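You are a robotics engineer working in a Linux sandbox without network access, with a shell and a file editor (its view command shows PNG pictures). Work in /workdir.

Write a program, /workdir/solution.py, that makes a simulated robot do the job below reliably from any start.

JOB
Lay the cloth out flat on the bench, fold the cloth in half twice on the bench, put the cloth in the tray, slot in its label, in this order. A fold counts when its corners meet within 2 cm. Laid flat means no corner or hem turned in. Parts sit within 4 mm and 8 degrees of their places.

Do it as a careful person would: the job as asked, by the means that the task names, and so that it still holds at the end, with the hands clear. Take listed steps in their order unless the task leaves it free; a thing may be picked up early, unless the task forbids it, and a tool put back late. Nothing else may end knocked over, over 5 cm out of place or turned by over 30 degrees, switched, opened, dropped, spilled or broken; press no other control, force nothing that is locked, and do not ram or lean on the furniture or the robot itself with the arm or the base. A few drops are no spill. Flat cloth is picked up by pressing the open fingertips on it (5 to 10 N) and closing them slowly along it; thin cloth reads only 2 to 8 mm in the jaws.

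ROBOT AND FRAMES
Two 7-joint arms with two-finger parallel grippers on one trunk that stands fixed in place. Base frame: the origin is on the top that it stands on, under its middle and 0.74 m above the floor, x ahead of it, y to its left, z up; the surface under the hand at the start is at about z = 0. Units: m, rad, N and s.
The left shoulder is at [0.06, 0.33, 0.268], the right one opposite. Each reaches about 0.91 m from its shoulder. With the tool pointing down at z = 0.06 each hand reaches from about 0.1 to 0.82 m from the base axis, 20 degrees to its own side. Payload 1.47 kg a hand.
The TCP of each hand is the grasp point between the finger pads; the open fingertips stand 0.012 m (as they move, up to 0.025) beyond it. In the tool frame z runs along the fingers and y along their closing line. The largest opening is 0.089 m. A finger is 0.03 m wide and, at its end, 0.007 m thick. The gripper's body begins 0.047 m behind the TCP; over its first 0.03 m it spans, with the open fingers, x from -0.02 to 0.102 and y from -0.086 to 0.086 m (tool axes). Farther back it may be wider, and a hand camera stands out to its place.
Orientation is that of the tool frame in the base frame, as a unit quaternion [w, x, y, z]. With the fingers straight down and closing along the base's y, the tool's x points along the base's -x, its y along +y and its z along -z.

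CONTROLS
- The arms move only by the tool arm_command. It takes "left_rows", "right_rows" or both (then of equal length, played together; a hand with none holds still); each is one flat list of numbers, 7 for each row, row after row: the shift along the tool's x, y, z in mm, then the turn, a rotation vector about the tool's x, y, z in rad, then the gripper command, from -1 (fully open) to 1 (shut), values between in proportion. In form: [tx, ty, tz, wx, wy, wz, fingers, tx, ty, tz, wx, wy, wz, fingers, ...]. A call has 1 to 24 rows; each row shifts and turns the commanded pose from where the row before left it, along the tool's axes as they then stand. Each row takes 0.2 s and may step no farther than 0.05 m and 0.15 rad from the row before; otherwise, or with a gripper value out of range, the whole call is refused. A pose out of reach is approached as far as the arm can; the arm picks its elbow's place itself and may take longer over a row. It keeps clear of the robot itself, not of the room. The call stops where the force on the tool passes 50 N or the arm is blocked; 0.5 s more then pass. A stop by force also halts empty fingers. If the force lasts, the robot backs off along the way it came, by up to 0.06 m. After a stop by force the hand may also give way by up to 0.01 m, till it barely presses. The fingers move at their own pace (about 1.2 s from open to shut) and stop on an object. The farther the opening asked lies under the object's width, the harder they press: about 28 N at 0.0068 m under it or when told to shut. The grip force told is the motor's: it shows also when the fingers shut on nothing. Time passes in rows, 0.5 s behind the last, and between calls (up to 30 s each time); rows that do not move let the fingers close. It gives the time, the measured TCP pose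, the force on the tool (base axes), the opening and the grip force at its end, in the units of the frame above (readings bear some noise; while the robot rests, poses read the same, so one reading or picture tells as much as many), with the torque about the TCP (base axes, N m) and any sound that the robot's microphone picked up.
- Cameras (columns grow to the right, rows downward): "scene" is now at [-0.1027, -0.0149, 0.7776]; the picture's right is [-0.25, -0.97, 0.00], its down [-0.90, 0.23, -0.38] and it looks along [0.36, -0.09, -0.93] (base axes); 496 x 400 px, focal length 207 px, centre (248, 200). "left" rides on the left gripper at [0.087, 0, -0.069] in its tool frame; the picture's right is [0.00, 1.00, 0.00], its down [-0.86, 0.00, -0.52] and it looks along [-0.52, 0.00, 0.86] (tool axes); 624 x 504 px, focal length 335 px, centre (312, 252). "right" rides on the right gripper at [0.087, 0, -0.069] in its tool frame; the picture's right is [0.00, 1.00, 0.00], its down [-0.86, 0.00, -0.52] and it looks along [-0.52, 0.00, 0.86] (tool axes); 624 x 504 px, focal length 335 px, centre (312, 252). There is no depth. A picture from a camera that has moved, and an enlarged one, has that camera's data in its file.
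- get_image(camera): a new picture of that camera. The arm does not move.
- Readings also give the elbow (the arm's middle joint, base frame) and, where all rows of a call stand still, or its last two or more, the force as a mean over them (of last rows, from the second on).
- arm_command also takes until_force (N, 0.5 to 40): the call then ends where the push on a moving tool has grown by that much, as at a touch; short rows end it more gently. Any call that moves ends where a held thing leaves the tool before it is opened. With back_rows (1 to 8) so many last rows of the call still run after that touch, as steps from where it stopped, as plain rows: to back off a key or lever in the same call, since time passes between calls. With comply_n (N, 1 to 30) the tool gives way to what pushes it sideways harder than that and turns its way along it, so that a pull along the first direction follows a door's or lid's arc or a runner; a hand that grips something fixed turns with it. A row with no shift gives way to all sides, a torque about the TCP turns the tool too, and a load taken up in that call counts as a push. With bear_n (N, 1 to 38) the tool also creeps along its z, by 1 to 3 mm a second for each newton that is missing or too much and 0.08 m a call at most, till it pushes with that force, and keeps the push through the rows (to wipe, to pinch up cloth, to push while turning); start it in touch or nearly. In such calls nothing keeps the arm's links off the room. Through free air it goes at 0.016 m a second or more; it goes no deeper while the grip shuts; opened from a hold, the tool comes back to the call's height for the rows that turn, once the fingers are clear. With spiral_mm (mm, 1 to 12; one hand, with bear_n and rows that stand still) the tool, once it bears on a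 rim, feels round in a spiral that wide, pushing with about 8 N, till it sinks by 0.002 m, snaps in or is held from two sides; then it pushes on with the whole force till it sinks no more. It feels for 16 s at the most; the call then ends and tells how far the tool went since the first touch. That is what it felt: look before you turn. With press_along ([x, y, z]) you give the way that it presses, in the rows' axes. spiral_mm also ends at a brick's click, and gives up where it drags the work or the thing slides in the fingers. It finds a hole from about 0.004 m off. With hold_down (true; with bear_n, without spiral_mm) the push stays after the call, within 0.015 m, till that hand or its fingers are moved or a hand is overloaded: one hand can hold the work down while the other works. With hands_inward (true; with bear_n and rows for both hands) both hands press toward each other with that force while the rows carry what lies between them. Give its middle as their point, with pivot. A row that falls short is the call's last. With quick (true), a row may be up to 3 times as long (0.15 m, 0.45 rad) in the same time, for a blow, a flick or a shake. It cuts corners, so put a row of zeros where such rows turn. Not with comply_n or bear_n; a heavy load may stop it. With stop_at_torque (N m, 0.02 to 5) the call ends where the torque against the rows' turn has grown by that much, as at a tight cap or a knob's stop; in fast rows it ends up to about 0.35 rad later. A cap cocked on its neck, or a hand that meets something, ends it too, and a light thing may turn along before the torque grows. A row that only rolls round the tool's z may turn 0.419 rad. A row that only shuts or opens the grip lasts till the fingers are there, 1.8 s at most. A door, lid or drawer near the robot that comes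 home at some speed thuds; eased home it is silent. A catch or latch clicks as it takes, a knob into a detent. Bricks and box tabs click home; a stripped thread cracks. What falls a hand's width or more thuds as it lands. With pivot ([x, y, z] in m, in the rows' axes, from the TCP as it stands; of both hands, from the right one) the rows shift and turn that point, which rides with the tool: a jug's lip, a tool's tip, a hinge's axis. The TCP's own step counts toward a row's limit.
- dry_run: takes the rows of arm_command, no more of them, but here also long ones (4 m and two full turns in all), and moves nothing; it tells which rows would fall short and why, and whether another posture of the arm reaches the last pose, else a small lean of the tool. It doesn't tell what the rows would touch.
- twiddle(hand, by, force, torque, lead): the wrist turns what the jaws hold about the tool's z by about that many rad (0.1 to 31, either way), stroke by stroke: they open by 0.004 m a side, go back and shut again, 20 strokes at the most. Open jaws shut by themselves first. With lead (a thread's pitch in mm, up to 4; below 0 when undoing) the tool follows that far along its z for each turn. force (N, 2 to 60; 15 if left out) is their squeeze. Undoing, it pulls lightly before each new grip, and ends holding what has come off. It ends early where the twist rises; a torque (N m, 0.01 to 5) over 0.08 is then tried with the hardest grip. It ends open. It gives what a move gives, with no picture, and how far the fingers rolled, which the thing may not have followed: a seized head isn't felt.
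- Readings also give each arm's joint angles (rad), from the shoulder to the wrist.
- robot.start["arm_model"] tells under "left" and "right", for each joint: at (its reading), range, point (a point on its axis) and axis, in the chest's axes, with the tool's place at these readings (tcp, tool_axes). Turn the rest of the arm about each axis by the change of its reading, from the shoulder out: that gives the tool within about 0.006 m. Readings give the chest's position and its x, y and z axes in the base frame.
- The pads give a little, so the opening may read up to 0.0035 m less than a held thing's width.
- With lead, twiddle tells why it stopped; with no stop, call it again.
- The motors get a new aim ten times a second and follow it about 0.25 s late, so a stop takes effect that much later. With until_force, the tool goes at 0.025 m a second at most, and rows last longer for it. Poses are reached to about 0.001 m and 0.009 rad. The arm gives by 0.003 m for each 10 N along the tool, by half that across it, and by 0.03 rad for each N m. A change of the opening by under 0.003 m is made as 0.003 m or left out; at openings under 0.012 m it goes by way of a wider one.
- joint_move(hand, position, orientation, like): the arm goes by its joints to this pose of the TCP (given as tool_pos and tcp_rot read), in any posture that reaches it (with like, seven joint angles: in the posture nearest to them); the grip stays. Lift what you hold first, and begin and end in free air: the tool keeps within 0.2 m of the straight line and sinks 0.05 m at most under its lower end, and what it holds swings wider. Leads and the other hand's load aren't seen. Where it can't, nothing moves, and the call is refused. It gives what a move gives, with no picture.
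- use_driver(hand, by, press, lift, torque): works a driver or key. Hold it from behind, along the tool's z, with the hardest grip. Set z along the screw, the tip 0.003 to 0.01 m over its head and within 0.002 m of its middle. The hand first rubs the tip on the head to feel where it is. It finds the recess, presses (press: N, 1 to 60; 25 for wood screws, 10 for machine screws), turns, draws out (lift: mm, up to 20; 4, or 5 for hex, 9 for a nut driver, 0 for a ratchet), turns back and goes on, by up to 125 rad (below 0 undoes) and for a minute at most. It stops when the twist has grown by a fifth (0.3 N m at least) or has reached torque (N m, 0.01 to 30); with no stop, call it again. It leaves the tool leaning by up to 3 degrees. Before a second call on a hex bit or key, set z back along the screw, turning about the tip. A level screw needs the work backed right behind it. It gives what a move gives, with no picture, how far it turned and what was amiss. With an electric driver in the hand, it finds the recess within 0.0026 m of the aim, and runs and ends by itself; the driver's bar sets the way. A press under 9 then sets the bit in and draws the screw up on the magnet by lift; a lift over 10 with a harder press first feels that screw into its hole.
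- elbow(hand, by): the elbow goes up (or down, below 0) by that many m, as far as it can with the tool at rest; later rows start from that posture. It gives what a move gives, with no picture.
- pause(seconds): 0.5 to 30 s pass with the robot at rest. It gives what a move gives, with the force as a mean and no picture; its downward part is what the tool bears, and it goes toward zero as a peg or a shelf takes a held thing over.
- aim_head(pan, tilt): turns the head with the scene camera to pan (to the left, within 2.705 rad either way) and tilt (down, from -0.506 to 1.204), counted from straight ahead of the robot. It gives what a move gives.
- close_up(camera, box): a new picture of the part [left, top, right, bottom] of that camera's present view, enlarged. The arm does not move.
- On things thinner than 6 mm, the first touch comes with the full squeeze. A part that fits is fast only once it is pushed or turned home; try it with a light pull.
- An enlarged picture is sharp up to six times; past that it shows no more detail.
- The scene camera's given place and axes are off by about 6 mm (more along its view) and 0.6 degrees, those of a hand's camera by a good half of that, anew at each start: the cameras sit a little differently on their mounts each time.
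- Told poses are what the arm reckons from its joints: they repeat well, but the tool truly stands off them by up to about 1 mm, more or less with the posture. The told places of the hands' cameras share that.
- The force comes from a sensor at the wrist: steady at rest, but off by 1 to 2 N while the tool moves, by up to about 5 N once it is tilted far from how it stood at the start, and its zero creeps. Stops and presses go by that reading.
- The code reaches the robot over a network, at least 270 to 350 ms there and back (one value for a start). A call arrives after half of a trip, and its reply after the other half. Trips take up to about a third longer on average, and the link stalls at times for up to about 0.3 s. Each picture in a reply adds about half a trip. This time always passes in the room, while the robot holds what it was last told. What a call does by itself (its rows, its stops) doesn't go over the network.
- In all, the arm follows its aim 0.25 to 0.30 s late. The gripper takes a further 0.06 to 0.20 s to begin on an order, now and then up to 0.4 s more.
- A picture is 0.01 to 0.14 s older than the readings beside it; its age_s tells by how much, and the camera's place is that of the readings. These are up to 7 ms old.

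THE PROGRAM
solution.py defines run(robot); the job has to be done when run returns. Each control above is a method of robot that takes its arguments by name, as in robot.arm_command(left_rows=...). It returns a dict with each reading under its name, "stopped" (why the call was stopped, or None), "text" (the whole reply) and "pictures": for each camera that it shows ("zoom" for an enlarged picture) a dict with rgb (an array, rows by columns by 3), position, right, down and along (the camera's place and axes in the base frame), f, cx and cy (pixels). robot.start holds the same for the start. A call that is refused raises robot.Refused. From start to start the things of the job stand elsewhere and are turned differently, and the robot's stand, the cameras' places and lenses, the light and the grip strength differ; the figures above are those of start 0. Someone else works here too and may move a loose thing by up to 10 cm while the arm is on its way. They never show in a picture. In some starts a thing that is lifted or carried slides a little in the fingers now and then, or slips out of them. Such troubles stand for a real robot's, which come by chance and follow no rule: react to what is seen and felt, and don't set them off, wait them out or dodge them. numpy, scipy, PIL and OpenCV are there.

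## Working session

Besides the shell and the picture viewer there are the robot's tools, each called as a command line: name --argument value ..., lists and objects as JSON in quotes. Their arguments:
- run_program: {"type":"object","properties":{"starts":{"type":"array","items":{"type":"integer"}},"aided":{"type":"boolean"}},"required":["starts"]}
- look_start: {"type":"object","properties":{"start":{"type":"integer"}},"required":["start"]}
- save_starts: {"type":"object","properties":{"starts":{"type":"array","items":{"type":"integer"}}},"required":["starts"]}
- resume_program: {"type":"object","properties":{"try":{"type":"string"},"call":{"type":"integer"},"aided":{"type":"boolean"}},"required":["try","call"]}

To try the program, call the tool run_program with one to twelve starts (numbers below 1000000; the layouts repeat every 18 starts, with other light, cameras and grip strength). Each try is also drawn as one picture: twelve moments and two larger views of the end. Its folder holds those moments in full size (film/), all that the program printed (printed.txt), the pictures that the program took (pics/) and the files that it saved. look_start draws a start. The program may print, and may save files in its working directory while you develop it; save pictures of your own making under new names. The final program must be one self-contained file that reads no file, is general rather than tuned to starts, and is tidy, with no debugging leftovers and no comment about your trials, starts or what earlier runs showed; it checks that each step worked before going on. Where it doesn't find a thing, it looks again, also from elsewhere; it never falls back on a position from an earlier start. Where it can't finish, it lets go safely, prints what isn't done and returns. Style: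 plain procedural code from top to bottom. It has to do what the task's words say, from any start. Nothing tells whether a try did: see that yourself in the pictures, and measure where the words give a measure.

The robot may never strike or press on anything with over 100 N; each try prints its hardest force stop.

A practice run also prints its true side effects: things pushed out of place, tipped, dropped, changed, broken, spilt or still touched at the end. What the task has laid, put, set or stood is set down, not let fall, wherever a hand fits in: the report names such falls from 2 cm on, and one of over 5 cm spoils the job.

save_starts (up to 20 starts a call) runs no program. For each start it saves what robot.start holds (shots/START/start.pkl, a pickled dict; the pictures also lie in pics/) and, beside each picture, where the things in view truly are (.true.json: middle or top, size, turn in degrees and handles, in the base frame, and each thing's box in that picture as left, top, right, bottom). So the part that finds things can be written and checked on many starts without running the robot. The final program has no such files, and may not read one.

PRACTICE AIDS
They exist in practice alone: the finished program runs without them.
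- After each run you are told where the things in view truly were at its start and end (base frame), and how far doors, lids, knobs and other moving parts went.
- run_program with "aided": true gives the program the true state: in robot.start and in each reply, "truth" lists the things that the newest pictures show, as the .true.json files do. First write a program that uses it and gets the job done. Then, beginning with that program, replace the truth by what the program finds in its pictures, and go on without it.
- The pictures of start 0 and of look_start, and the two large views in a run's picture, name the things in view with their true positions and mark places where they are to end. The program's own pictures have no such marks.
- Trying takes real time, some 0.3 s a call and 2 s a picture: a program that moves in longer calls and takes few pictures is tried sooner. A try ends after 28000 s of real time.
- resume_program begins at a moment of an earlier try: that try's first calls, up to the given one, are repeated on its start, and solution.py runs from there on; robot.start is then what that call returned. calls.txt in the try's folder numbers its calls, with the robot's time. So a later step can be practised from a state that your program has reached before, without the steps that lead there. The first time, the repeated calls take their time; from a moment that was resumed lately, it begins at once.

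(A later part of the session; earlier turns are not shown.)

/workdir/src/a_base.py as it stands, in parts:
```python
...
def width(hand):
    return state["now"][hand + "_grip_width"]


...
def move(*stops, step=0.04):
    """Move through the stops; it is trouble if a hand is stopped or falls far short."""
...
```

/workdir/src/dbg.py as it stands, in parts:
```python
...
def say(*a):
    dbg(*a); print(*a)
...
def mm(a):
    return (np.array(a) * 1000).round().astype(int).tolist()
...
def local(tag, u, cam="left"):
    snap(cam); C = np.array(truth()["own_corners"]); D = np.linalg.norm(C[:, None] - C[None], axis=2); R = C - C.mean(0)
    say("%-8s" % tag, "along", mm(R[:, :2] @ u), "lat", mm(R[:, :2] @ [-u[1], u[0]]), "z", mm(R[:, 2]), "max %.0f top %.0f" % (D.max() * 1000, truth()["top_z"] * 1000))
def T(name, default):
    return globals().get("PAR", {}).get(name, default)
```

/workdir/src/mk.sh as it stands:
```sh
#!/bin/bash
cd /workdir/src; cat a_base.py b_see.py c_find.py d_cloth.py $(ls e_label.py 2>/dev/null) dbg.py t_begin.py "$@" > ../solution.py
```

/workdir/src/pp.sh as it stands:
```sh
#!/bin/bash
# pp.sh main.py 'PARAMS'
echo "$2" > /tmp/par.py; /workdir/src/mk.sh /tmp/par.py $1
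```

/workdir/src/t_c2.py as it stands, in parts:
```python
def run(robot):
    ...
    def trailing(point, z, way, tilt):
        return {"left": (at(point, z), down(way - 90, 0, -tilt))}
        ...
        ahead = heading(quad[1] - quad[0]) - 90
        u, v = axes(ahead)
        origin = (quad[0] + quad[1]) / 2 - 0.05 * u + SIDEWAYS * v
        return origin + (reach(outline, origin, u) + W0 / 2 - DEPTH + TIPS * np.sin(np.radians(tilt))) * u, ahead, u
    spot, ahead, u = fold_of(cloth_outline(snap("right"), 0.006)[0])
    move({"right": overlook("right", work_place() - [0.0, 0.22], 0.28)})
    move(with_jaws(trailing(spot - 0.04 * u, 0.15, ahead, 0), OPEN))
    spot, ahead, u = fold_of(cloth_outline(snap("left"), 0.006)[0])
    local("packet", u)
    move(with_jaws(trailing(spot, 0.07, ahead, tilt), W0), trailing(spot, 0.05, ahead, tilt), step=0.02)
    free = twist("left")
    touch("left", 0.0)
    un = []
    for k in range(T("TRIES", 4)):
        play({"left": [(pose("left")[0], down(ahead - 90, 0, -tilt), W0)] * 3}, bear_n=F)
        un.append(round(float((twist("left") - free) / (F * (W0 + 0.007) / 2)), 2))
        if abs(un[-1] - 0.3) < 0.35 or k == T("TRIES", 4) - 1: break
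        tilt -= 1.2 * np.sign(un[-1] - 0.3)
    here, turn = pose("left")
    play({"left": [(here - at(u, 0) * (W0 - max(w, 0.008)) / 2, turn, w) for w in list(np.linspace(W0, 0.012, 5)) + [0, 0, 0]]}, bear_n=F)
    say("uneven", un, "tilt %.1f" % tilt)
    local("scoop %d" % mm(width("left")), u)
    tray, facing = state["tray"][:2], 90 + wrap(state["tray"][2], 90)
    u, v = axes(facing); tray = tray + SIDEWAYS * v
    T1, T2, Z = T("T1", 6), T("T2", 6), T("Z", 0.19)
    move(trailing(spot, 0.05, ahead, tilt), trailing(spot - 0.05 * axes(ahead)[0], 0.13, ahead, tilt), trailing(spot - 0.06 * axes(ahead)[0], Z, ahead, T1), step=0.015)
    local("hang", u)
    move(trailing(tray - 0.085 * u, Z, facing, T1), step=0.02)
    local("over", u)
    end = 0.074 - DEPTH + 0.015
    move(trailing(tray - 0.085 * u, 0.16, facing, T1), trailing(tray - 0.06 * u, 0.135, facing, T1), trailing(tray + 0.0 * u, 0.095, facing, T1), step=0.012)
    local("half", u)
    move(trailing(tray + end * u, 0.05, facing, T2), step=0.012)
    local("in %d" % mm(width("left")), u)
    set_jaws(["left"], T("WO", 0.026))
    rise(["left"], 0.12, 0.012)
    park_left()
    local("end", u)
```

resume_program --try "115_start40" --call 99 --aided true

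```text
start 40: the program ran to its end; ended at 262 s after 17 calls; force stops 0; side effects: none; picture: runs/125_start40/film.png
truly, at the start (base frame, m): cloth middle [0.213, -0.71, 0.006], its own corners [[0.334, -0.832, 0.003], [0.365, -0.625, 0.005], [0.075, -0.61, 0.001], [0.068, -0.747, 0.001]], 59% lying open; bench top [0.225, -0.22, 0.0], turned 90.0 degrees; tray top [0.38, 0.01, 0.014], turned 90.0 degrees; label card middle [0.55, -0.03, 0.035], turned 90.0 degrees; fabric project board middle [0.42, 0.01, 0.012], turned 90.0 degrees; tray middle [0.38, 0.01, 0.037], turned 90.0 degrees
truly, at the end (base frame, m): cloth middle [0.383, 0.027, 0.018], its own corners [[0.298, -0.031, 0.015], [0.319, -0.033, 0.018], [0.307, -0.041, 0.018], [0.303, -0.038, 0.015]], 27% lying open; bench top [0.225, -0.22, 0.0], turned 90.0 degrees; tray top [0.38, 0.01, 0.014], turned 90.0 degrees; label card middle [0.55, -0.03, 0.035], turned 90.0 degrees; tray middle [0.38, 0.01, 0.037], turned 90.0 degrees; fabric project board middle [0.42, 0.01, 0.012], turned 90.0 degrees
packet   along [3, 4, -5, -1] lat [2, -9, 4, 3] z [-1, 2, 1, -1] max 16 top 23
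uneven [0.27] tilt 4.0
scoop 4  along [3, 3, -5, -1] lat [3, -10, 4, 3] z [-1, 2, 1, -1] max 16 top 22
lifted   along [2, 4, -5, -2] lat [3, -9, 3, 3] z [-1, 2, 1, -1] max 15 top 70
rim      along [4, -1, -1, -1] lat [9, -9, -2, 2] z [-6, -2, 5, 2] max 20 top 65
in 3     along [7, 0, -5, -2] lat [7, -13, 0, 5] z [-1, 2, 1, -1] max 21 top 46
end      along [6, 1, -5, -2] lat [8, -13, 1, 4] z [-2, 1, 1, -2] max 21 top 38
```

```bash
cd /workdir; python3 - <<'E'
s=open('src/t_c2.py').read()
a=s.index('    T1, T2, Z =')
b=s.index('    local("in %d"')
s=s[:a]+'''    T1, T2, Z = T("T1", 6), T("T2", 6), T("Z", 0.125)
    move(trailing(spot, 0.05, ahead, tilt), trailing(tray - 0.17 * u, Z, facing, T1), step=0.015)
    local("lifted", u)
    end = 0.074 - DEPTH + 0.015
    move(trailing(tray - 0.03 * u, Z + T("DZ", 0.0), facing, T1), step=0.012)
    local("rim", u)
    move(trailing(tray + (end - 0.025) * u, 0.085, facing, T1), trailing(tray + end * u, 0.05, facing, T2), step=0.012)
'''+s[b:]
s=s.replace('    local("packet", u)\n','    local("packet", u)\n').replace('    say("uneven", un, "tilt %.1f" % tilt)\n','').replace('    local("in %d" % mm(width("left")), u)\n','')
open('src/t_c4.py','w').write(s)
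E
src/pp.sh t_c4.py 'PAR=dict()'
```

```text
(no output)
```

resume_program --try "115_start41" --call 67 --aided true

```text
start 41: the program ran to its end; ended at 186 s after 20 calls; force stops 0; side effects: none; picture: runs/126_start41/film.png
truly, at the start (base frame, m): cloth middle [0.219, -0.745, 0.006], its own corners [[0.356, -0.848, 0.003], [0.357, -0.639, 0.005], [0.068, -0.665, 0.001], [0.081, -0.803, 0.001]], 60% lying open; bench top [0.225, -0.22, 0.0], turned 90.0 degrees; tray top [0.38, 0.01, 0.014], turned 90.0 degrees; label card middle [0.55, -0.03, 0.035], turned 90.0 degrees; tray middle [0.38, 0.01, 0.037], turned 90.0 degrees; fabric project board middle [0.42, 0.01, 0.012], turned 90.0 degrees
truly, at the end (base frame, m): cloth middle [0.385, 0.005, 0.018], its own corners [[0.316, -0.071, 0.015], [0.318, -0.057, 0.018], [0.318, -0.077, 0.018], [0.324, -0.072, 0.015]], 27% lying open; bench top [0.225, -0.22, 0.0], turned 90.0 degrees; tray top [0.38, 0.01, 0.014], turned 90.0 degrees; label card middle [0.55, -0.03, 0.035], turned 90.0 degrees; tray middle [0.38, 0.01, 0.037], turned 90.0 degrees; fabric project board middle [0.42, 0.01, 0.012], turned 90.0 degrees
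packet   along [0, 4, -3, -1] lat [3, -2, 4, -5] z [-1, 2, 1, -1] max 10 top 22
scoop 10 along [0, 4, -3, -1] lat [3, -2, 4, -5] z [-1, 2, 1, -1] max 10 top 27
lifted   along [-1, 7, -5, -1] lat [2, 1, 4, -6] z [-1, 2, 1, -1] max 12 top 107
rim      along [4, 0, -5, 1] lat [3, 0, 2, -5] z [-4, 15, -6, -4] max 22 top 114
end      along [-2, 12, -8, -3] lat [3, 1, 1, -5] z [-2, 1, 1, -2] max 20 top 37
```

resume_program --try "115_start45" --call 66 --aided true

```text
start 45: the program ran to its end; ended at 194 s after 20 calls; force stops 0; side effects: none; picture: runs/127_start45/film.png
truly, at the start (base frame, m): cloth middle [0.208, -0.737, 0.006], its own corners [[0.337, -0.85, 0.003], [0.354, -0.642, 0.005], [0.063, -0.646, 0.001], [0.066, -0.785, 0.001]], 60% lying open; bench top [0.225, -0.22, 0.0], turned 90.0 degrees; tray top [0.38, 0.01, 0.014], turned 90.0 degrees; label card middle [0.55, -0.03, 0.035], turned 90.0 degrees; tray middle [0.38, 0.01, 0.037], turned 90.0 degrees; fabric project board middle [0.42, 0.01, 0.012], turned 90.0 degrees
truly, at the end (base frame, m): cloth middle [0.394, 0.021, 0.019], its own corners [[0.322, -0.061, 0.015], [0.334, -0.046, 0.019], [0.332, -0.058, 0.018], [0.333, -0.053, 0.016]], 26% lying open; bench top [0.225, -0.22, 0.0], turned 90.0 degrees; tray top [0.38, 0.01, 0.014], turned 90.0 degrees; label card middle [0.55, -0.03, 0.035], turned 90.0 degrees; tray middle [0.38, 0.01, 0.037], turned 90.0 degrees; fabric project board middle [0.42, 0.01, 0.012], turned 90.0 degrees
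packet   along [-2, 4, -3, 0] lat [5, -6, 1, 0] z [-2, 2, 0, 0] max 13 top 28
scoop 3  along [-2, 5, -3, 0] lat [5, -6, 1, 0] z [-2, 2, 0, 0] max 14 top 37
lifted   along [-4, 8, -3, 0] lat [3, -1, -1, -1] z [-2, 2, 0, 0] max 13 top 114
rim      along [-7, 10, -3, 1] lat [8, -3, -2, -4] z [-5, 2, 3, 1] max 21 top 121
end      along [-6, 8, -4, 2] lat [8, -4, -2, -3] z [-2, 2, 1, -1] max 20 top 46
```

resume_program --try "115_start40" --call 99 --aided true

```text
start 40: the program ran to its end; ended at 265 s after 21 calls; force stops 0; side effects: none; picture: runs/128_start40/film.png
truly, at the start (base frame, m): cloth middle [0.213, -0.71, 0.006], its own corners [[0.334, -0.832, 0.003], [0.365, -0.625, 0.005], [0.075, -0.61, 0.001], [0.068, -0.747, 0.001]], 59% lying open; bench top [0.225, -0.22, 0.0], turned 90.0 degrees; tray top [0.38, 0.01, 0.014], turned 90.0 degrees; label card middle [0.55, -0.03, 0.035], turned 90.0 degrees; fabric project board middle [0.42, 0.01, 0.012], turned 90.0 degrees; tray middle [0.38, 0.01, 0.037], turned 90.0 degrees
truly, at the end (base frame, m): cloth middle [0.381, 0.009, 0.018], its own corners [[0.311, -0.066, 0.015], [0.319, -0.05, 0.018], [0.312, -0.069, 0.018], [0.312, -0.067, 0.016]], 26% lying open; bench top [0.225, -0.22, 0.0], turned 90.0 degrees; tray top [0.38, 0.01, 0.014], turned 90.0 degrees; label card middle [0.55, -0.03, 0.035], turned 90.0 degrees; tray middle [0.38, 0.01, 0.037], turned 90.0 degrees; fabric project board middle [0.42, 0.01, 0.012], turned 90.0 degrees
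packet   along [3, 5, -6, -2] lat [3, -9, 4, 3] z [-1, 2, 1, -1] max 16 top 23
scoop 2  along [3, 6, -7, -2] lat [4, -9, 3, 2] z [-2, 1, 1, -2] max 18 top 24
lifted   along [1, 10, -7, -4] lat [2, -6, 2, 1] z [-1, 2, 1, -1] max 19 top 107
rim      along [4, 3, -6, 0] lat [2, -5, 2, 1] z [-6, 14, -3, -6] max 22 top 117
end      along [-3, 13, -6, -4] lat [3, -6, 2, 2] z [-2, 1, 1, -1] max 20 top 37
```

```bash
cd /workdir/src; wc -l *.py; cat a_base.py
```

```text
  184 a_base.py
  155 b_see.py
   45 c_find.py
  245 d_cloth.py
   65 dbg.py
   76 e_label.py
   15 off.py
   10 t_all.py
   15 t_begin.py
   43 t_c.py
   46 t_c2.py
   37 t_c3.py
   42 t_c4.py
    8 t_d.py
    7 t_f.py
   31 t_flat.py
   22 t_j.py
   20 t_l.py
   27 t_lab1.py
   31 t_lab2.py
   30 t_p.py
   19 t_s.py
   36 t_t.py
    9 t_two.py
   53 t_u.py
   31 t_w.py
    6 t_x.py
 1308 total
"""Lay a cloth flat, fold it twice, put it in the tray and slot in the tray's label."""
import cv2
import numpy as np
from scipy import ndimage
from scipy.optimize import least_squares
from scipy.spatial import ConvexHull
from scipy.spatial.transform import Rotation

BOTH = ("left", "right")
SIDE = {"left": 1.0, "right": -1.0}
OPEN = 0.089            # widest opening of the jaws
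CLOTH = 0.28            # length of the cloth's sides
TIPS = 0.026            # height of the TCP over the surface that the fingertips touch
PROPPED = 0.006         # jaws that stay wider than this are propped open by a loop of cloth
LANDING = 65            # heading along which the cloth is laid down after its second fold

# The hand's camera, and edges of the open finger (two ends in mm, points on it), in the tool frame.
CAMERA_PLACE = np.array([0.0866, 0.0, -0.0691])
CAMERA_AXES = np.array([[0.0, 1.0, 0.0], [-0.8559, 0.0, -0.5171], [-0.5171, 0.0, 0.8559]]).T
FINGER_EDGES = (((15, 46.6, 9.9), (15, 50.6, 9.9), 5), ((15, 51.6, 8), (15, 51.6, -4), 12),
                ((9, 44.4, 10.5), (-8, 44.4, 10.5), 14), ((-15, 44.4, 4.5), (-15, 44.4, -17.5), 18))

# Shapes as boxes (along, across, heights): the tray with its label holder, and the label's stand.
TRAY = (((-0.112, 0.112), (-0.112, 0.112), (0.009, 0.039)), ((-0.112, -0.1045), (-0.037, 0.037), (0.039, 0.063)))
STAND = (((-0.010, 0.010), (-0.037, 0.037), (0.009, 0.023)),)

state = {}              # the robot, its newest readings, and what has been found so far


class Trouble(Exception):
    """A step has failed in a way that the step itself cannot mend."""


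# ---------------------------------------------------------------- geometry

def unit(v):
    return np.asarray(v, float) / np.linalg.norm(v)


def heading(v):
    return float(np.degrees(np.arctan2(v[1], v[0])))


def axes(angle):
    """The level direction at this heading, and the one to its left."""
    c, s = np.cos(np.radians(angle)), np.sin(np.radians(angle))
    return np.array([c, s]), np.array([-s, c])


def wrap(angle, period=360.0):
    return (angle + period / 2) % period - period / 2


def at(point, z):
    return np.array([point[0], point[1], z], float)


def down(side, lean=0.0, roll=0.0):
    """Fingers down, camera towards heading `side`, wrist leaning `lean` degrees towards the camera."""
    turn = Rotation.from_euler("ZYX", [side, lean, roll], degrees=True).as_matrix()
    return turn @ np.diag([1.0, -1.0, -1.0])


# ---------------------------------------------------------------- the arms

def call(control, **args):
    reply = getattr(state["robot"], control)(**args)
    state["now"].update(reply)
    return reply


def pose(hand):
    w, x, y, z = state["now"][hand + "_tcp_rot"]
    return np.array(state["now"][hand + "_tool_pos"], float), Rotation.from_quat([x, y, z, w]).as_matrix()


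def width(hand):
    return state["now"][hand + "_grip_width"]


def play(paths, **options):
    """Run lists of (place, turn, opening), one for each hand. Gives why it stopped, or None."""
    rows = {}
    for hand, path in paths.items():
        place, turn = pose(hand)
        rows[hand] = []
        for p, r, opening in path:
            rows[hand].append([*(turn.T @ (p - place) * 1000), *Rotation.from_matrix(turn.T @ r).as_rotvec(),
                               np.clip(1 - 2 * opening / OPEN, -1, 1)])
            place, turn = p, r
        state["opening"][hand] = path[-1][2]
    for first in range(0, len(rows[hand]), 24):
        args = {h + "_rows": np.ravel(rows[h][first:first + 24]).tolist() for h in rows}
        stopped = call("arm_command", **args, **options)["stopped"]
        if stopped and "until_force" not in options: dbg("STOP", stopped)  #DBG
        if stopped:
            return stopped
    return None


def route(stops, step, swing=0.13):
    """Straight lines through stops, each a dict of hand: (place, turn) or (place, turn, opening)."""
    last = {hand: (*pose(hand), state["opening"][hand]) for hand in stops[0]}
    paths = {hand: [] for hand in last}
    for stop in stops:
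        spin = {h: Rotation.from_matrix(last[h][1].T @ stop[h][1]).as_rotvec() for h in last}
        count = int(max(max(np.linalg.norm(stop[h][0] - last[h][0]) / step, np.linalg.norm(spin[h]) / swing)
                        for h in last)) + 1
        for hand, (place, turn, opening) in last.items():
            goal = (*stop[hand], opening)[:3]
            for share in np.arange(1, count + 1) / count:
                paths[hand].append((place + (goal[0] - place) * share,
                                    turn @ Rotation.from_rotvec(spin[hand] * share).as_matrix(), goal[2]))
            last[hand] = goal
    return paths


def move(*stops, step=0.04):
    """Move through the stops; it is trouble if a hand is stopped or falls far short."""
    stopped = play(route(stops, step))
    if stopped and "left the tool" in stopped and all(state["opening"][hand] > 0 for hand in stops[0]):
        stopped = play(route(stops[-1:], step))
    for hand, goal in stops[-1].items():
        if np.linalg.norm(pose(hand)[0] - goal[0]) > 0.008: dbg("short", hand, goal[0], pose(hand)[0] - goal[0])  #DBG
        if stopped or np.linalg.norm(pose(hand)[0] - goal[0]) > 0.025:
            raise Trouble("the %s hand did not get there (%s)" % (hand, stopped or "out of reach"))


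def rise(hands, z, step=0.03):
    move({h: (at(pose(h)[0], max(z, pose(h)[0][2])), pose(h)[1]) for h in hands}, step=step)


def set_jaws(hands, opening):
    play({h: [(*pose(h), opening)] for h in hands})


def shoulder(hand):
    start = state["robot"].start
    return np.add(start["arm_model"][hand]["point"][0], start["chest position"])


def posture(hand, place, turn):
    """Joint angles for a pose with the elbow straight up, and how far they miss it."""
    start = state["robot"].start
    arm = start["arm_model"][hand]

    def miss(angles):
        spin, shift = np.eye(3), np.array(start["chest position"], float)
        for axis, point, change in zip(arm["axis"], np.array(arm["point"]), angles - arm["at"]):
            joint = Rotation.from_rotvec(unit(axis) * change).as_matrix()
            spin, shift = spin @ joint, shift + spin @ (point - joint @ point)
        error = Rotation.from_matrix(np.array(arm["tool_axes"]) @ spin.T @ turn).as_rotvec()
        return np.r_[spin @ arm["tcp"] + shift - place, 0.1 * error, 0.005 * angles[2]]

    way, sense = heading(place - shoulder(hand)), np.sign(arm["axis"][0][2])
    guess = [sense * np.radians(way), 0.2, 0, 1.8, 0, 1.0, -sense * np.radians(wrap(heading(turn[:, 0]) - way))]
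    fit = least_squares(miss, guess)
    return fit.x, np.abs(fit.fun[:6]).max()


def swing_to(hand, place, turn):
    """Go by the joints, through free air, and arrive with the elbow straight up."""
    x, y, z, w = Rotation.from_matrix(turn).as_quat().tolist()
    reply = call("joint_move", hand=hand, position=np.asarray(place, float).tolist(), orientation=[w, x, y, z],
                 like=posture(hand, place, turn)[0].tolist())
    if reply["stopped"]:
        raise Trouble("the %s arm was stopped (%s)" % (hand, reply["stopped"]))


def touch(hand, floor):
    """Lower a hand till it meets something; it is trouble if it meets nothing."""
    place, turn = pose(hand)
    if not play(route([{hand: (at(place, floor + TIPS - 0.012), turn)}], 0.003), until_force=3):
        raise Trouble("the %s hand felt nothing under it" % hand)


def drag(hand, stops, step=0.018):
    """Press on the cloth and slide it through stops of (point, degrees turned in all)."""
    place, turn = pose(hand)
    paths = route([{hand: (place, turn)}] * 3 + [
        {hand: (at(point, place[2]), Rotation.from_euler("z", angle, degrees=True).as_matrix() @ turn)}
        for point, angle in stops], step, 0.1)
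    if play(paths, bear_n=4):
        raise Trouble("the %s hand was stopped as it slid the cloth" % hand)
```

```bash
cd /workdir/src; cat b_see.py c_find.py
```

```text
# ---------------------------------------------------------------- pictures

def prepare(picture, camera):
    """A picture with its colours as floats and its camera's axes as the columns of a matrix."""
    return {"camera": camera, "rgb": np.asarray(picture["rgb"], np.float32), "f": picture["f"],
            "centre": np.array([picture["cx"], picture["cy"]], float), "eye": np.array(picture["position"], float),
            "frame": np.array([picture["right"], picture["down"], picture["along"]], float).T}


def snap(camera):
    view = prepare(call("get_image", camera=camera)["pictures"][camera], camera)
    if camera in BOTH and width(camera) > OPEN - 0.0005 and state["misfit"][camera] > 0.35:
        calibrate(view)
    return view


def mounted(view):
    """Place and axes of a view's camera, with what is known of its mount's error."""
    error = state["mount"][view["camera"]]
    return view["eye"] + view["frame"] @ error[:3], view["frame"] @ Rotation.from_rotvec(error[3:]).as_matrix()


def project(view, points):
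    eye, frame = mounted(view)
    local = (np.asarray(points, float) - eye) @ frame
    return view["centre"] + view["f"] * local[..., :2] / np.maximum(local[..., 2:], 1e-3)


def on_plane(view, pixels, z):
    eye, frame = mounted(view)
    slope = (np.asarray(pixels, float) - view["centre"]) / view["f"]
    ray = slope @ frame[:, :2].T + frame[:, 2]
    return (eye + ray * (z - eye[2]) / np.minimum(ray[..., 2:], -1e-3))[..., :2]


def sample(image, pixels):
    return ndimage.map_coordinates(image, [pixels[..., 1], pixels[..., 0]], order=1, mode="nearest")


def calibrate(view):
    """Find how a hand's camera truly sits on its mount, from the outline of the open fingers."""
    hand = view["camera"]
    grey = cv2.GaussianBlur(cv2.resize(view["rgb"][..., 0], None, fx=3, fy=3, interpolation=cv2.INTER_CUBIC), (0, 0), 1.5)
    window, white = np.ones((19, 19), np.uint8), np.percentile(grey, 80)
    light, dark = cv2.dilate(grey, window), cv2.erode(grey, window)
    finger = np.where((light > 0.4 * white) & (dark < 0.3 * white), grey < (light + dark) / 2, grey < 0.3 * white)
    inside, outside = (cv2.distanceTransform(m.astype(np.uint8), cv2.DIST_L2, 0) for m in (finger, ~finger))
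    distance = cv2.GaussianBlur(np.where(finger, 0.5 - inside, outside - 0.5), (0, 0), 0.8)
    edges = np.concatenate([np.linspace(*edge) for edge in FINGER_EDGES]) / 1000
    edges = np.r_[edges, edges * [1, -1, 1]]
    in_tool = dict(view, eye=CAMERA_PLACE, frame=CAMERA_AXES)
    spread, before = np.array([0.004] * 3 + [0.002, 0.003, 0.006]), state["mount"][hand]

    def miss(error):
        state["mount"][hand] = error
        return np.r_[sample(distance, 3 * project(in_tool, edges) + 1), 0.75 * error / spread]

    fit = least_squares(miss, before, x_scale=spread, loss="soft_l1")
    misfit = float(np.sqrt(np.mean(fit.fun[:-6] ** 2)))
    state["mount"][hand] = fit.x if misfit < state["misfit"][hand] else before
    state["misfit"][hand] = min(misfit, state["misfit"][hand])
    dbg("calibrate", hand, (fit.x * 1000).round(1), "%.2f" % misfit)  #DBG


def tint(view, other):
    """How much redder each pixel is than the pale bench: log of red over green (1) or over blue (2)."""
    colour = cv2.GaussianBlur(view["rgb"], (0, 0), 0.7) + 4
    ratio = np.log(colour[..., 0] / colour[..., other])
    return ratio - np.median(ratio[colour[..., 1] >= np.percentile(colour[..., 1], 75)])


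def rims(mask):
    return [rim[:, 0] for rim in cv2.findContours(mask.astype(np.uint8), cv2.RETR_EXTERNAL, cv2.CHAIN_APPROX_NONE)[0]]


def is_whole(view, rim):
    return rim.min() > 2 and (rim.max(0) < np.array(view["rgb"].shape[1::-1]) - 3).all()


def cloth_outline(view, z=0.002):
    """Outline of the cloth at height z, and whether the picture holds all of it; None if there is none."""
    red = tint(view, 1)
    count, labels = cv2.connectedComponents((red > 0.52).astype(np.uint8))
    votes = np.bincount(labels[red > 0.68], minlength=count)
    if votes.max() < 40:
        return None, False
    rim = np.concatenate(rims((votes > 0.2 * votes.max())[labels]))
    return on_plane(view, rim, z), is_whole(view, rim)


def corner(outline, u, v):
    """The corner of an outline that points along u + v."""
    a, b = outline @ u, outline @ v
    tip = np.argmax(a + b)
    near = np.hypot(a - a[tip], b - b[tip]) < 0.018
    return a[near].max() * u + b[near].max() * v


def corners(outline, ahead=0.0):
    """Far right, far left, near left and near right corner, with far about the heading `ahead`."""
    angle = cv2.minAreaRect((outline * 1000).astype(np.float32))[2]
    u, v = axes(ahead + wrap(angle - ahead, 90))
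    return np.array([corner(outline, u * s, v * t) for s, t in ((1, -1), (1, 1), (-1, 1), (-1, -1))])


def sides(quad):
    """Lengths of the far, left, near and right side."""
    return np.linalg.norm(np.roll(quad, -1, 0) - quad, axis=1)


def area(outline):
    return cv2.contourArea((outline * 1000).astype(np.float32)) / 1e6


def off_outline(view, rim, boxes, spot):
    """Distance in pixels of each point of a rim from the outline of boxes that stand at (x, y, heading)."""
    u, v = axes(spot[2])
    gaps = []
    for along, across, heights in boxes:
        tips = project(view, [at(spot[:2] + a * u + b * v, z) for a in along for b in across for z in heights])
        planes = ConvexHull(tips).equations
        gaps.append((rim @ planes[:, :2].T + planes[:, 2]).max(1))
    return np.min(gaps, 0) + 0.5


def find_wooden(view, boxes, turns, near=(0.4, 0.0), within=0.7):
    """Where a wooden thing of this shape stands in a view, as (x, y, heading); None if it is not seen."""
    along, across, heights = boxes[0]
    size, best = np.sort([np.ptp(along), np.ptp(across)]), (0.55, None)
    bridge = np.ones((2 * int(0.003 * view["f"] / view["eye"][2]) + 1,) * 2, np.uint8)
    brown = tint(view, 2)
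    masks = [cv2.morphologyEx((brown > level).astype(np.uint8), cv2.MORPH_CLOSE, bridge) for level in (0.25, 0.35, 0.45)]
    for rim in [rim for mask in masks for rim in rims(mask)]:
        middle, extent, angle = cv2.minAreaRect((on_plane(view, rim, heights[1]) * 1000).astype(np.float32))
        middle, unlike = np.divide(middle, 1000), np.abs(np.sort(extent) / 1000 - 1.1 * size) > 0.12 * size + 0.008
        if unlike.any() or not is_whole(view, rim) or np.linalg.norm(middle - near) > within:
            continue
        for quarter in range(turns):
            guess = [*middle, angle + 90 * quarter]
            fit = least_squares(lambda spot: off_outline(view, rim, boxes, spot), guess, loss="cauchy",
                                x_scale=[0.001, 0.001, 1.0])
            score = np.mean(np.abs(fit.fun) < 1.2 + 0.0006 * view["f"] / view["eye"][2])
            if score > best[0]:
                best = score, fit.x
    dbg("find", view["camera"], len(boxes), "%.2f" % best[0], best[1])  #DBG
    return best[1]


def overlook(hand, point, z, side=0.0):
    """A pose at height z, within easy reach, from which the hand's camera has this point in free view."""
    base = shoulder(hand)[:2]
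    out = point[:2] + axes(side)[0] * (0.42 * z - 0.058) - base
    return at(base + unit(out) * np.clip(np.linalg.norm(out), 0.33, 0.62), z), down(side)


# ---------------------------------------------------------------- finding things

def park_left():
    """The left hand waits over the tray, out of the right hand's way."""
    move({"left": (*overlook("left", state["tray"][:2] + [0.03, 0], 0.25), OPEN)})


def find_tray():
    """Find the tray with the scene camera, or else from the left hand, and then look at it from above."""
    view = prepare(state["robot"].start["pictures"]["scene"], "scene")
    tray = find_wooden(view, TRAY, 4)
    here = pose("left")[0][:2]
    for point in ([] if tray is None else [tray[:2] + [0.03, 0]]) + [here, here + [0, 0.12], here - [0, 0.15]]:
        swing_to("left", *overlook("left", point, 0.25))
        tray = find_wooden(snap("left"), TRAY, 4)
        if tray is not None:
            state["tray"] = tray
            return
    raise Trouble("the tray was not found")


def see_cloth(guess, z=0.33):
    """The whole outline of the cloth, seen from the right hand, which looks around if it has to."""
    others = [guess + shift for shift in ([0, 0.2], [0, -0.2], [0.1, 0.4], [0.15, 0])]
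    for _ in range(7):
        move({"right": (*overlook("right", guess, z), OPEN)})
        outline, whole = cloth_outline(snap("right"))
        if whole:
            dbg("seen", mm(corners(outline)), mm(sides(corners(outline))), "%.4f" % area(outline))  #DBG
            return outline
        if outline is not None:
            guess, z = (outline.min(0) + outline.max(0)) / 2, min(z + 0.05, 0.38)
        elif others:
            guess, z = others.pop(0), 0.33
    raise Trouble("the cloth was not found")


def find_cloth():
    seen = [cloth_outline(prepare(picture, camera))[0] for camera, picture in state["robot"].start["pictures"].items()]
    points = np.concatenate([outline for outline in seen if outline is not None] or [[pose("right")[0][:2]]])
    guess = (points.min(0) + points.max(0)) / 2
    swing_to("right", *overlook("right", guess, 0.33))
    return see_cloth(guess)
```

```bash
cd /workdir/src; cat d_cloth.py e_label.py
```

```text
# ---------------------------------------------------------------- the cloth

def work_place():
    """The middle of the free bench beside the tray, where both hands reach."""
    return np.array([0.39, min(state["tray"][1] - 0.32, 0.0)])


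def pair(middle, z, ahead, half, side=0.0, lean=0.0, tilt=0.0):
    """Both hands abreast, facing the heading `ahead`, their cameras turned outward by `side` degrees."""
    return {h: (at(middle + SIDE[h] * half * axes(ahead)[1], z), down(ahead + SIDE[h] * side, outward, SIDE[h] * tilt))
            for h, outward in zip(BOTH, np.broadcast_to(lean, 2))}


def with_jaws(stop, opening):
    return {hand: (*goal, opening) for hand, goal in stop.items()}


def twist(hand):
    """Torque about the fingers' breadth, which tells how unevenly the two fingertips bear."""
    return np.dot(state["now"][hand + "_moment"], pose(hand)[1][:, 0])


def press(opening, force, tries):
    """Set both hands on the cloth, and rock them till all fingertips bear alike."""
    free = {hand: twist(hand) for hand in BOTH}
    for hand in BOTH:
        touch(hand, 0.0)
    rock = dict.fromkeys(BOTH, 0.0)
    for _ in range(tries):
        play({h: [(pose(h)[0], pose(h)[1] @ Rotation.from_rotvec([rock[h], 0, 0]).as_matrix(), opening)] * 3
              for h in BOTH}, bear_n=force)
        uneven = {hand: (twist(hand) - free[hand]) / (force * opening / 2) for hand in BOTH}
        dbg("uneven", np.round(list(uneven.values()), 2))  #DBG
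        rock = {hand: 0.009 * np.clip(share, -1, 1) * (abs(share) > 0.25) for hand, share in uneven.items()}
        if max(map(abs, uneven.values())) < 0.35:
            break


def pinch(opening, force=7, tries=1, back=np.zeros(3)):
    """Press both hands on the cloth and close them along it. Gives half the distance between them."""
    press(opening, force, tries)
    steps = list(np.linspace(opening, 0.012, 2 + int(opening / 0.015))) + [0.0] * 3
    play({h: [(pose(h)[0] + back * (opening - w) / 2, pose(h)[1], w) for w in steps] for h in BOTH}, bear_n=force)
    if max(map(width, BOTH)) > 0.014:
        dbg("STALL", width("left"), width("right"))  #DBG
        play({h: [(*pose(h), 0.0)] * 8 for h in BOTH}, bear_n=5)
    return np.linalg.norm((pose("left")[0] - pose("right")[0])[:2]) / 2


def is_flat(outline):
    lengths = sides(corners(outline))
    return area(outline) > 0.96 * CLOTH ** 2 and lengths.min() > 0.955 * CLOTH


def lay_flat(outline):
    """Press on the edge that lies open and draw the cloth along by it, which pulls its pleats out."""
    quad = corners(outline)
    edge = heading(quad[1] - quad[2])
    grip = (quad[1] + quad[2]) / 2 - 0.025 * axes(edge)[1]
    move({"right": (at(grip, 0.12), down(-30), 0.0)}, {"right": (at(grip, 0.055), down(-30))})
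    touch("right", 0.0)
    x, y = work_place()
    drag("right", [([x + 0.02, grip[1] + 0.04], -edge / 2), ([x + 0.03, grip[1] + 0.14], -edge), ([x, y + 0.12], -edge)])
    rise(["right"], 0.10)
    return see_cloth(work_place())


def far_corners(guesses, ahead):
    """Each hand looks at the far corner of the cloth on its side."""
    u, v = axes(ahead)
    found = {}
    for hand in BOTH:
        outline = cloth_outline(snap(hand))[0]
        found[hand] = corner(outline, u, SIDE[hand] * v)
    dbg("far corners", mm(found["right"]), mm(found["left"]))  #DBG
    return found


def over_corners(found, z, inward):
    ahead = heading(found["left"] - found["right"]) - 90
    middle = (found["left"] + found["right"]) / 2 - 0.005 * axes(ahead)[0]
    return pair(middle, z, ahead, np.linalg.norm(found["left"] - found["right"]) / 2 - inward)


def first_fold(outline):
    """Hang the cloth by two corners, lay its lower half down, and bring the corners onto the other two."""
    quad = corners(outline)
    found, ahead = {"right": quad[0], "left": quad[1]}, heading(quad[1] - quad[0]) - 90
    move({"right": with_jaws(over_corners(found, 0.12, 0.024), 0.03)["right"]})
    move(with_jaws(over_corners(found, 0.09, 0.024), 0.03))
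    found = far_corners(found, ahead)
    move(over_corners(found, 0.036, 0.024), step=0.02)
    half = pinch(0.03) + 0.0015
    middle = (pose("left")[0] + pose("right")[0])[:2] / 2
    top = work_place() + [0.07, 0.0]
    turned = -58 * top[1]
    u = axes(turned)[0]
    move(pair(middle, 0.06, ahead, half), pair(top, 0.32, turned, half), step=0.025)
    dpull("lifted")  #DBG
    move(*[pair(top - back * u, z, turned, half) for back, z in ((0.02, 0.29), (0.185, 0.135), (0.165, 0.105))], step=0.015)
    for short in (0.07, 0.03, 0.0):
        found = far_corners(found, turned)
        ahead = heading(found["left"] - found["right"]) - 90
        u, v = axes(ahead)
        middle = (found["left"] + found["right"]) / 2 - (short + T('FU', 0.005)) * u + T('FV', -0.004) * v
        move(pair(middle, TIPS + max(0.01, 0.004 + 0.7 * short), ahead + T('FH', 0), half), step=0.012)
    dpull("over")  #DBG
    move(pair(middle, 0.029, ahead + T('FH', 0), half - 0.004), step=0.005)
    play({h: [(*pose(h), 0.0)] * 4 for h in BOTH}, bear_n=3)
    play({h: [(pose(h)[0] + at(SIDE[h] * v, 0) * 0.011 * k, pose(h)[1], 0.03 * k) for k in (0.25, 0.5, 0.75, 1)]
          for h in BOTH}, bear_n=3)
    rise(BOTH, 0.08, 0.015)
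    park_left()
    return see_cloth(middle - 0.07 * u, 0.28), ahead


def turn_strip(outline, ahead):
    """Press on the middle of the folded strip and turn it till it points ahead."""
    quad = corners(outline, ahead)
    middle, ahead = quad.mean(0), heading(quad[1] - quad[0]) - 90
    move({"right": (at(middle, 0.10), down(ahead), 0.07)}, {"right": (at(middle, 0.04), down(ahead))})
    touch("right", -0.005)
    goal = work_place() + [0.02, 0.06]
    drag("right", [(middle + [0.02, 0], 90 - ahead), (goal, 90 - ahead)], 0.015)
    rise(["right"], 0.10)
    return see_cloth(goal, 0.28)


def approach(middle, ahead, half):
    """Bring both hands, cameras outward, over a line across the cloth. Gives the outline that each one sees."""
    move({"right": (*pair(middle, 0.115, ahead, half + 0.03, 90, 12)["right"], 0.06)})
    move(with_jaws(pair(middle, 0.115, ahead, half, 90, 12), 0.06))
    return cloth_outline(snap("left"), 0.003)[0], cloth_outline(snap("right"), 0.005)[0]


def reach(outline, origin, way, beside=0.015):
    """How far an outline extends along a ray."""
    local = outline - origin
    return (local[np.abs(local @ [way[1], -way[0]]) < beside] @ way).max(initial=-CLOTH)


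def dent():
    """How deeply the strip's folded edge is tucked in beside the right hand."""
    place, turn = pose("right")
    out = unit(turn[:2, 0])
    outline, along = cloth_outline(snap("right"), 0.005)[0], np.array([out[1], -out[0]])
    spots = np.arange(0.016, 0.085, 0.004)
    edges = np.array([[reach(outline, place[:2] + s * spot * along, out, 0.002) for spot in spots] for s in (1, -1)])
    dbg("edges", mm(edges))  #DBG
    lines = np.linspace(edges[:, 0], edges[:, -1], len(spots), axis=1)
    return (lines - edges).max(1)


def grip_middle(outline, shift):
    """Pinch up a ridge across the middle of the strip. Gives where the hands stand."""
    quad = corners(outline)
    ahead = heading(quad[1] - quad[2])
    u, v = axes(ahead)
    left, right = approach(quad.mean(0), ahead, 0.055)
    far, near = corner(left, u, v), corner(left, -u, v)
    ahead = heading(far - near)
    u, v = axes(ahead)
    origin = (far + near) / 2 + shift * u
    C = tquad(); mid = (C[0] + C[1]) / 2; cr = (corner(right, u, -v) + corner(right, -u, -v)) / 2  #DBG
    ends = reach(left, origin, v) - T("INL", 0.022), T("INR", 0.016) - reach(right, origin, -v)
    middle, half = origin + np.mean(ends) * v, np.ptp(ends) / 2
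    move(with_jaws(pair(middle, 0.07, ahead, half, 90, T("LEANS", (4, 11))), 0.056), pair(middle, 0.042, ahead, half, 90, T("LEANS", (4, 11))), step=0.02)
    half = pinch(0.056, 12, 4) - 0.001
    ws = [[mm(width(h)) for h in BOTH]]  #DBG
    for _ in range(2):
        if max(map(width, BOTH)) > PROPPED:
            play({h: [(*pose(h), 0.022 * (width(h) > PROPPED))] * 4 + [(*pose(h), 0.0)] * 6 for h in BOTH}, bear_n=12)
            ws.append([mm(width(h)) for h in BOTH])  #DBG
    say("aim", mm((origin - mid) @ u), "cr", mm((cr - origin) @ u), "w", ws, "dent", mm(dent()))  #DBG
    return middle, ahead, half


def smooth_ridge():
    """Open the hands as they press, which lays the ridge between the fingers flat again."""
    play({h: [(*pose(h), w) for w in np.linspace(0.0, 0.066, 8)] for h in BOTH}, bear_n=10)
    rise(BOTH, 0.115, 0.015)


def second_fold(outline):
    """Lift the strip by its middle, so that its ends hang together, and lay it down."""
    strip("turned")  #DBG
    for shift in (0.0, -0.002, 0.002):
        middle, ahead, half = grip_middle(outline, shift)
        if max(map(width, BOTH)) < PROPPED or shift > 0:
            break
        smooth_ridge()
    u, leans = axes(ahead)[0], T("LEANS", (4, 11))
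    move(pair(middle, 0.05, ahead, half, 90, leans), pair(middle, 0.185, ahead, half, 90, leans), step=0.015)
    local("hang", u)  #DBG
    u = axes(LANDING)[0]
    start = np.array([0.41, min(state["tray"][1] - 0.27, -0.10)]) - 0.18 * u
    move(*[pair(middle + (start - middle) * share, 0.185 - 0.025 * share, ahead + (LANDING - ahead) * share, half, 90, (8, 14), tilt)
           for share, tilt in ((0.2, 30), (0.6, 65), (1.0, 70))], step=0.015)
    dpull("rolled"); dhand("rolled")  #DBG
    move(*[pair(start + forth * u, z, LANDING, half, 90, (8, 14), tilt)
           for forth, z, tilt in ((0.02, 0.13, 70), (0.11, 0.085, 70), (0.15, 0.06, 52), (0.18, 0.043, 40))], step=0.012)
    play({h: [(*pose(h), 0.016)] * 3 for h in BOTH})
    move(*[pair(start + 0.205 * u, z, LANDING, half, 90, (8, 14), 40) for z in (0.063, 0.14)], step=0.015)
    local("fold 2", u); dhand("released")  #DBG
    swing_to("left", *overlook("left", state["tray"][:2] + [0.03, 0], 0.25))
    swing_to("right", *overlook("right", start + 0.115 * u, 0.25))
    return see_cloth(start + 0.115 * u, 0.25)


def put_in_tray(outline):
    """Scoop the packet up by its fold, and draw it over the rim, low, so that its layers stay together."""
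    def trailing(point, z, way, tilt):
        return {"left": (at(point, z), down(way - 90, 0, -tilt))}

    def fold_of(outline):
        quad = corners(outline, LANDING)
        dbg("packet", mm(sides(quad)), "%.4f" % area(outline))  #DBG
        ahead = heading(quad[1] - quad[0]) - 90
        u = axes(ahead)[0]
        origin = (quad[0] + quad[1]) / 2 - 0.05 * u
        return origin + (reach(outline, origin, u) - 0.001) * u, ahead, u

    spot, ahead, u = fold_of(outline)
    move({"right": overlook("right", work_place() - [0.0, 0.22], 0.28)})
    move(with_jaws(trailing(spot - 0.04 * u, 0.15, ahead, 0), OPEN))
    spot, ahead, u = fold_of(cloth_outline(snap("left"), 0.006)[0])
    tilt = T("TILT", 9)
    move(with_jaws(trailing(spot, 0.07, ahead, tilt), 0.026), trailing(spot, 0.045, ahead, tilt), step=0.02)
    free = twist("left")  #DBG
    touch("left", 0.0)
    play({"left": [(*pose("left"), 0.026)] * 3}, bear_n=12)
    dbg("uneven %.2f" % ((twist("left") - free) / (12 * 0.013)))  #DBG
    here, turn = pose("left")
    play({"left": [(here - at(u, 0) * (0.026 - max(w, 0.008)) / 2, turn, w) for w in (0.026, 0.021, 0.016, 0.012, 0, 0, 0)]}, bear_n=12)
    local("scoop %d" % mm(width("left")), u)  #DBG
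    tray, facing = state["tray"][:2], 90 + wrap(state["tray"][2], 90)
    u = axes(facing)[0]
    move(trailing(spot, 0.05, ahead, tilt), *[trailing(tray + forth * u, z, facing, tilt) for forth, z, tilt in (
        (-0.15, 0.085, 30), (-0.05, 0.085, 30), (0.0, 0.075, 30), (0.06, 0.055, 15))], step=0.012)
    set_jaws(["left"], 0.022)
    rise(["left"], 0.12, 0.012)
    park_left()
    local("in tray", u)  #DBG


# ---------------------------------------------------------------- the label

def card_grip(along):
    """The jaws close across a card that lies along this heading; the wrist leans away from the wall behind."""
    return down(-90 + wrap(along - 90, 180), -25)


def take_label():
    """Draw the card out of its stand. Gives where its foot is in the tool's frame."""
    u = axes(state["tray"][2])[0]
    near = state["tray"][:2] + 0.17 * u
    move({"left": (at(near - 0.087 * u, 0.25), down(state["tray"][2]), OPEN)})
    view = snap("left")
    stand, tray = find_wooden(view, STAND, 2, near, 0.15), find_wooden(view, TRAY, 4)
    if stand is None or tray is None:
        raise Trouble("the label's stand was not found")
    state["tray"] = tray
    dbg("stand", mm(stand[:2] - truth("label card")["centre"][:2]), "tray", mm(tray[:2] - truth("tray")["top"][:2]), "%.1f %.1f" % (wrap(stand[2], 180), wrap(tray[2])))  #DBG
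    turn = card_grip(stand[2] + 90)
    move({"left": (at(stand, 0.125), turn, 0.05)})
    again = find_wooden(snap("left"), STAND, 2, stand[:2], 0.12)
    dbg("again", again is not None and (mm(again[:2] - truth("label card")["centre"][:2]), "%.1f" % wrap(again[2], 180)))  #DBG
    if again is not None:
        across = axes(again[2])[0]
        stand = np.r_[stand[:2] + ((again - stand)[:2] @ across) * across, again[2]]
    turn, grip = card_grip(stand[2] + 90), stand[:2] + 0.008 * axes(wrap(stand[2], 180))[1]
    move({"left": (at(grip, 0.11), turn, 0.03)}, {"left": (at(grip, 0.07), turn)}, step=0.015)
    set_jaws(["left"], 0.0)
    here, turn = pose("left")
    rise(["left"], 0.135, 0.012)
    if width("left") < 0.0007:
        raise Trouble("the label was not gripped")
    return turn.T @ (at(stand, 0.009) - here)


def slot_label(foot):
    """Feel for the holder's back plate, then for the ends of its slot, and slide the card home."""
    tray = state["tray"]
    u, v = axes(tray[2])
    turn = card_grip(tray[2] + 90)
    move({"left": (at(tray[:2] - 0.06 * u - 0.03 * v, 0.26), turn)})
    again = find_wooden(snap("left"), TRAY, 4)
    dbg("tray again", again is not None and (mm(again[:2] - truth("tray")["top"][:2]), "%.1f" % wrap(again[2])))  #DBG
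    if again is not None:
        tray = np.r_[tray[:2] + ((again - tray)[:2] @ u) * u, again[2]]
    u, v = axes(tray[2])
    turn, slot = card_grip(tray[2] + 90), tray[:2] - 0.1086 * u

    def feel(across, along):
        point = slot + across * u + along * v
        move({"left": (at(point, 0.069) - turn @ foot, turn)}, step=0.03)
        play(route([{"left": (at(point, 0.033) - turn @ foot, turn)}], 0.002), until_force=4)
        height = (pose("left")[0] + pose("left")[1] @ foot)[2]
        snap("left"); dbg("feel", mm([across, along]), "foot", (((pose("left")[0] + pose("left")[1] @ foot)[:2] - slot) * 1000).round(1), "h %.1f" % (height * 1000), mm(truth("label card")["centre"]))  #DBG
        if abs(height - 0.039) > 0.003:
            move({"left": (pose("left")[0] + [0, 0, 0.069 - height], turn)}, step=0.012)
        return height

    across, offsets = -0.0025, [0.0013 * k * s for k in range(1, 5) for s in (1, -1)]
    along = 0.0
    for _ in range(16):
        height = feel(across, along)
        if abs(height - 0.039) <= 0.003:
            break
        if height > 0.0625 or height < 0.036:
            across += 0.001
        elif offsets:
            along = offsets.pop(0)
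    else:
        raise Trouble("the label did not go into its slot")
    set_jaws(["left"], 0.02)
    rise(["left"], 0.17, 0.015)
    park_left()
    snap("left"); say("card", mm(truth("label card")["centre"]), truth("label card")["tilt"], truth("label card")["yaw"])  #DBG
```

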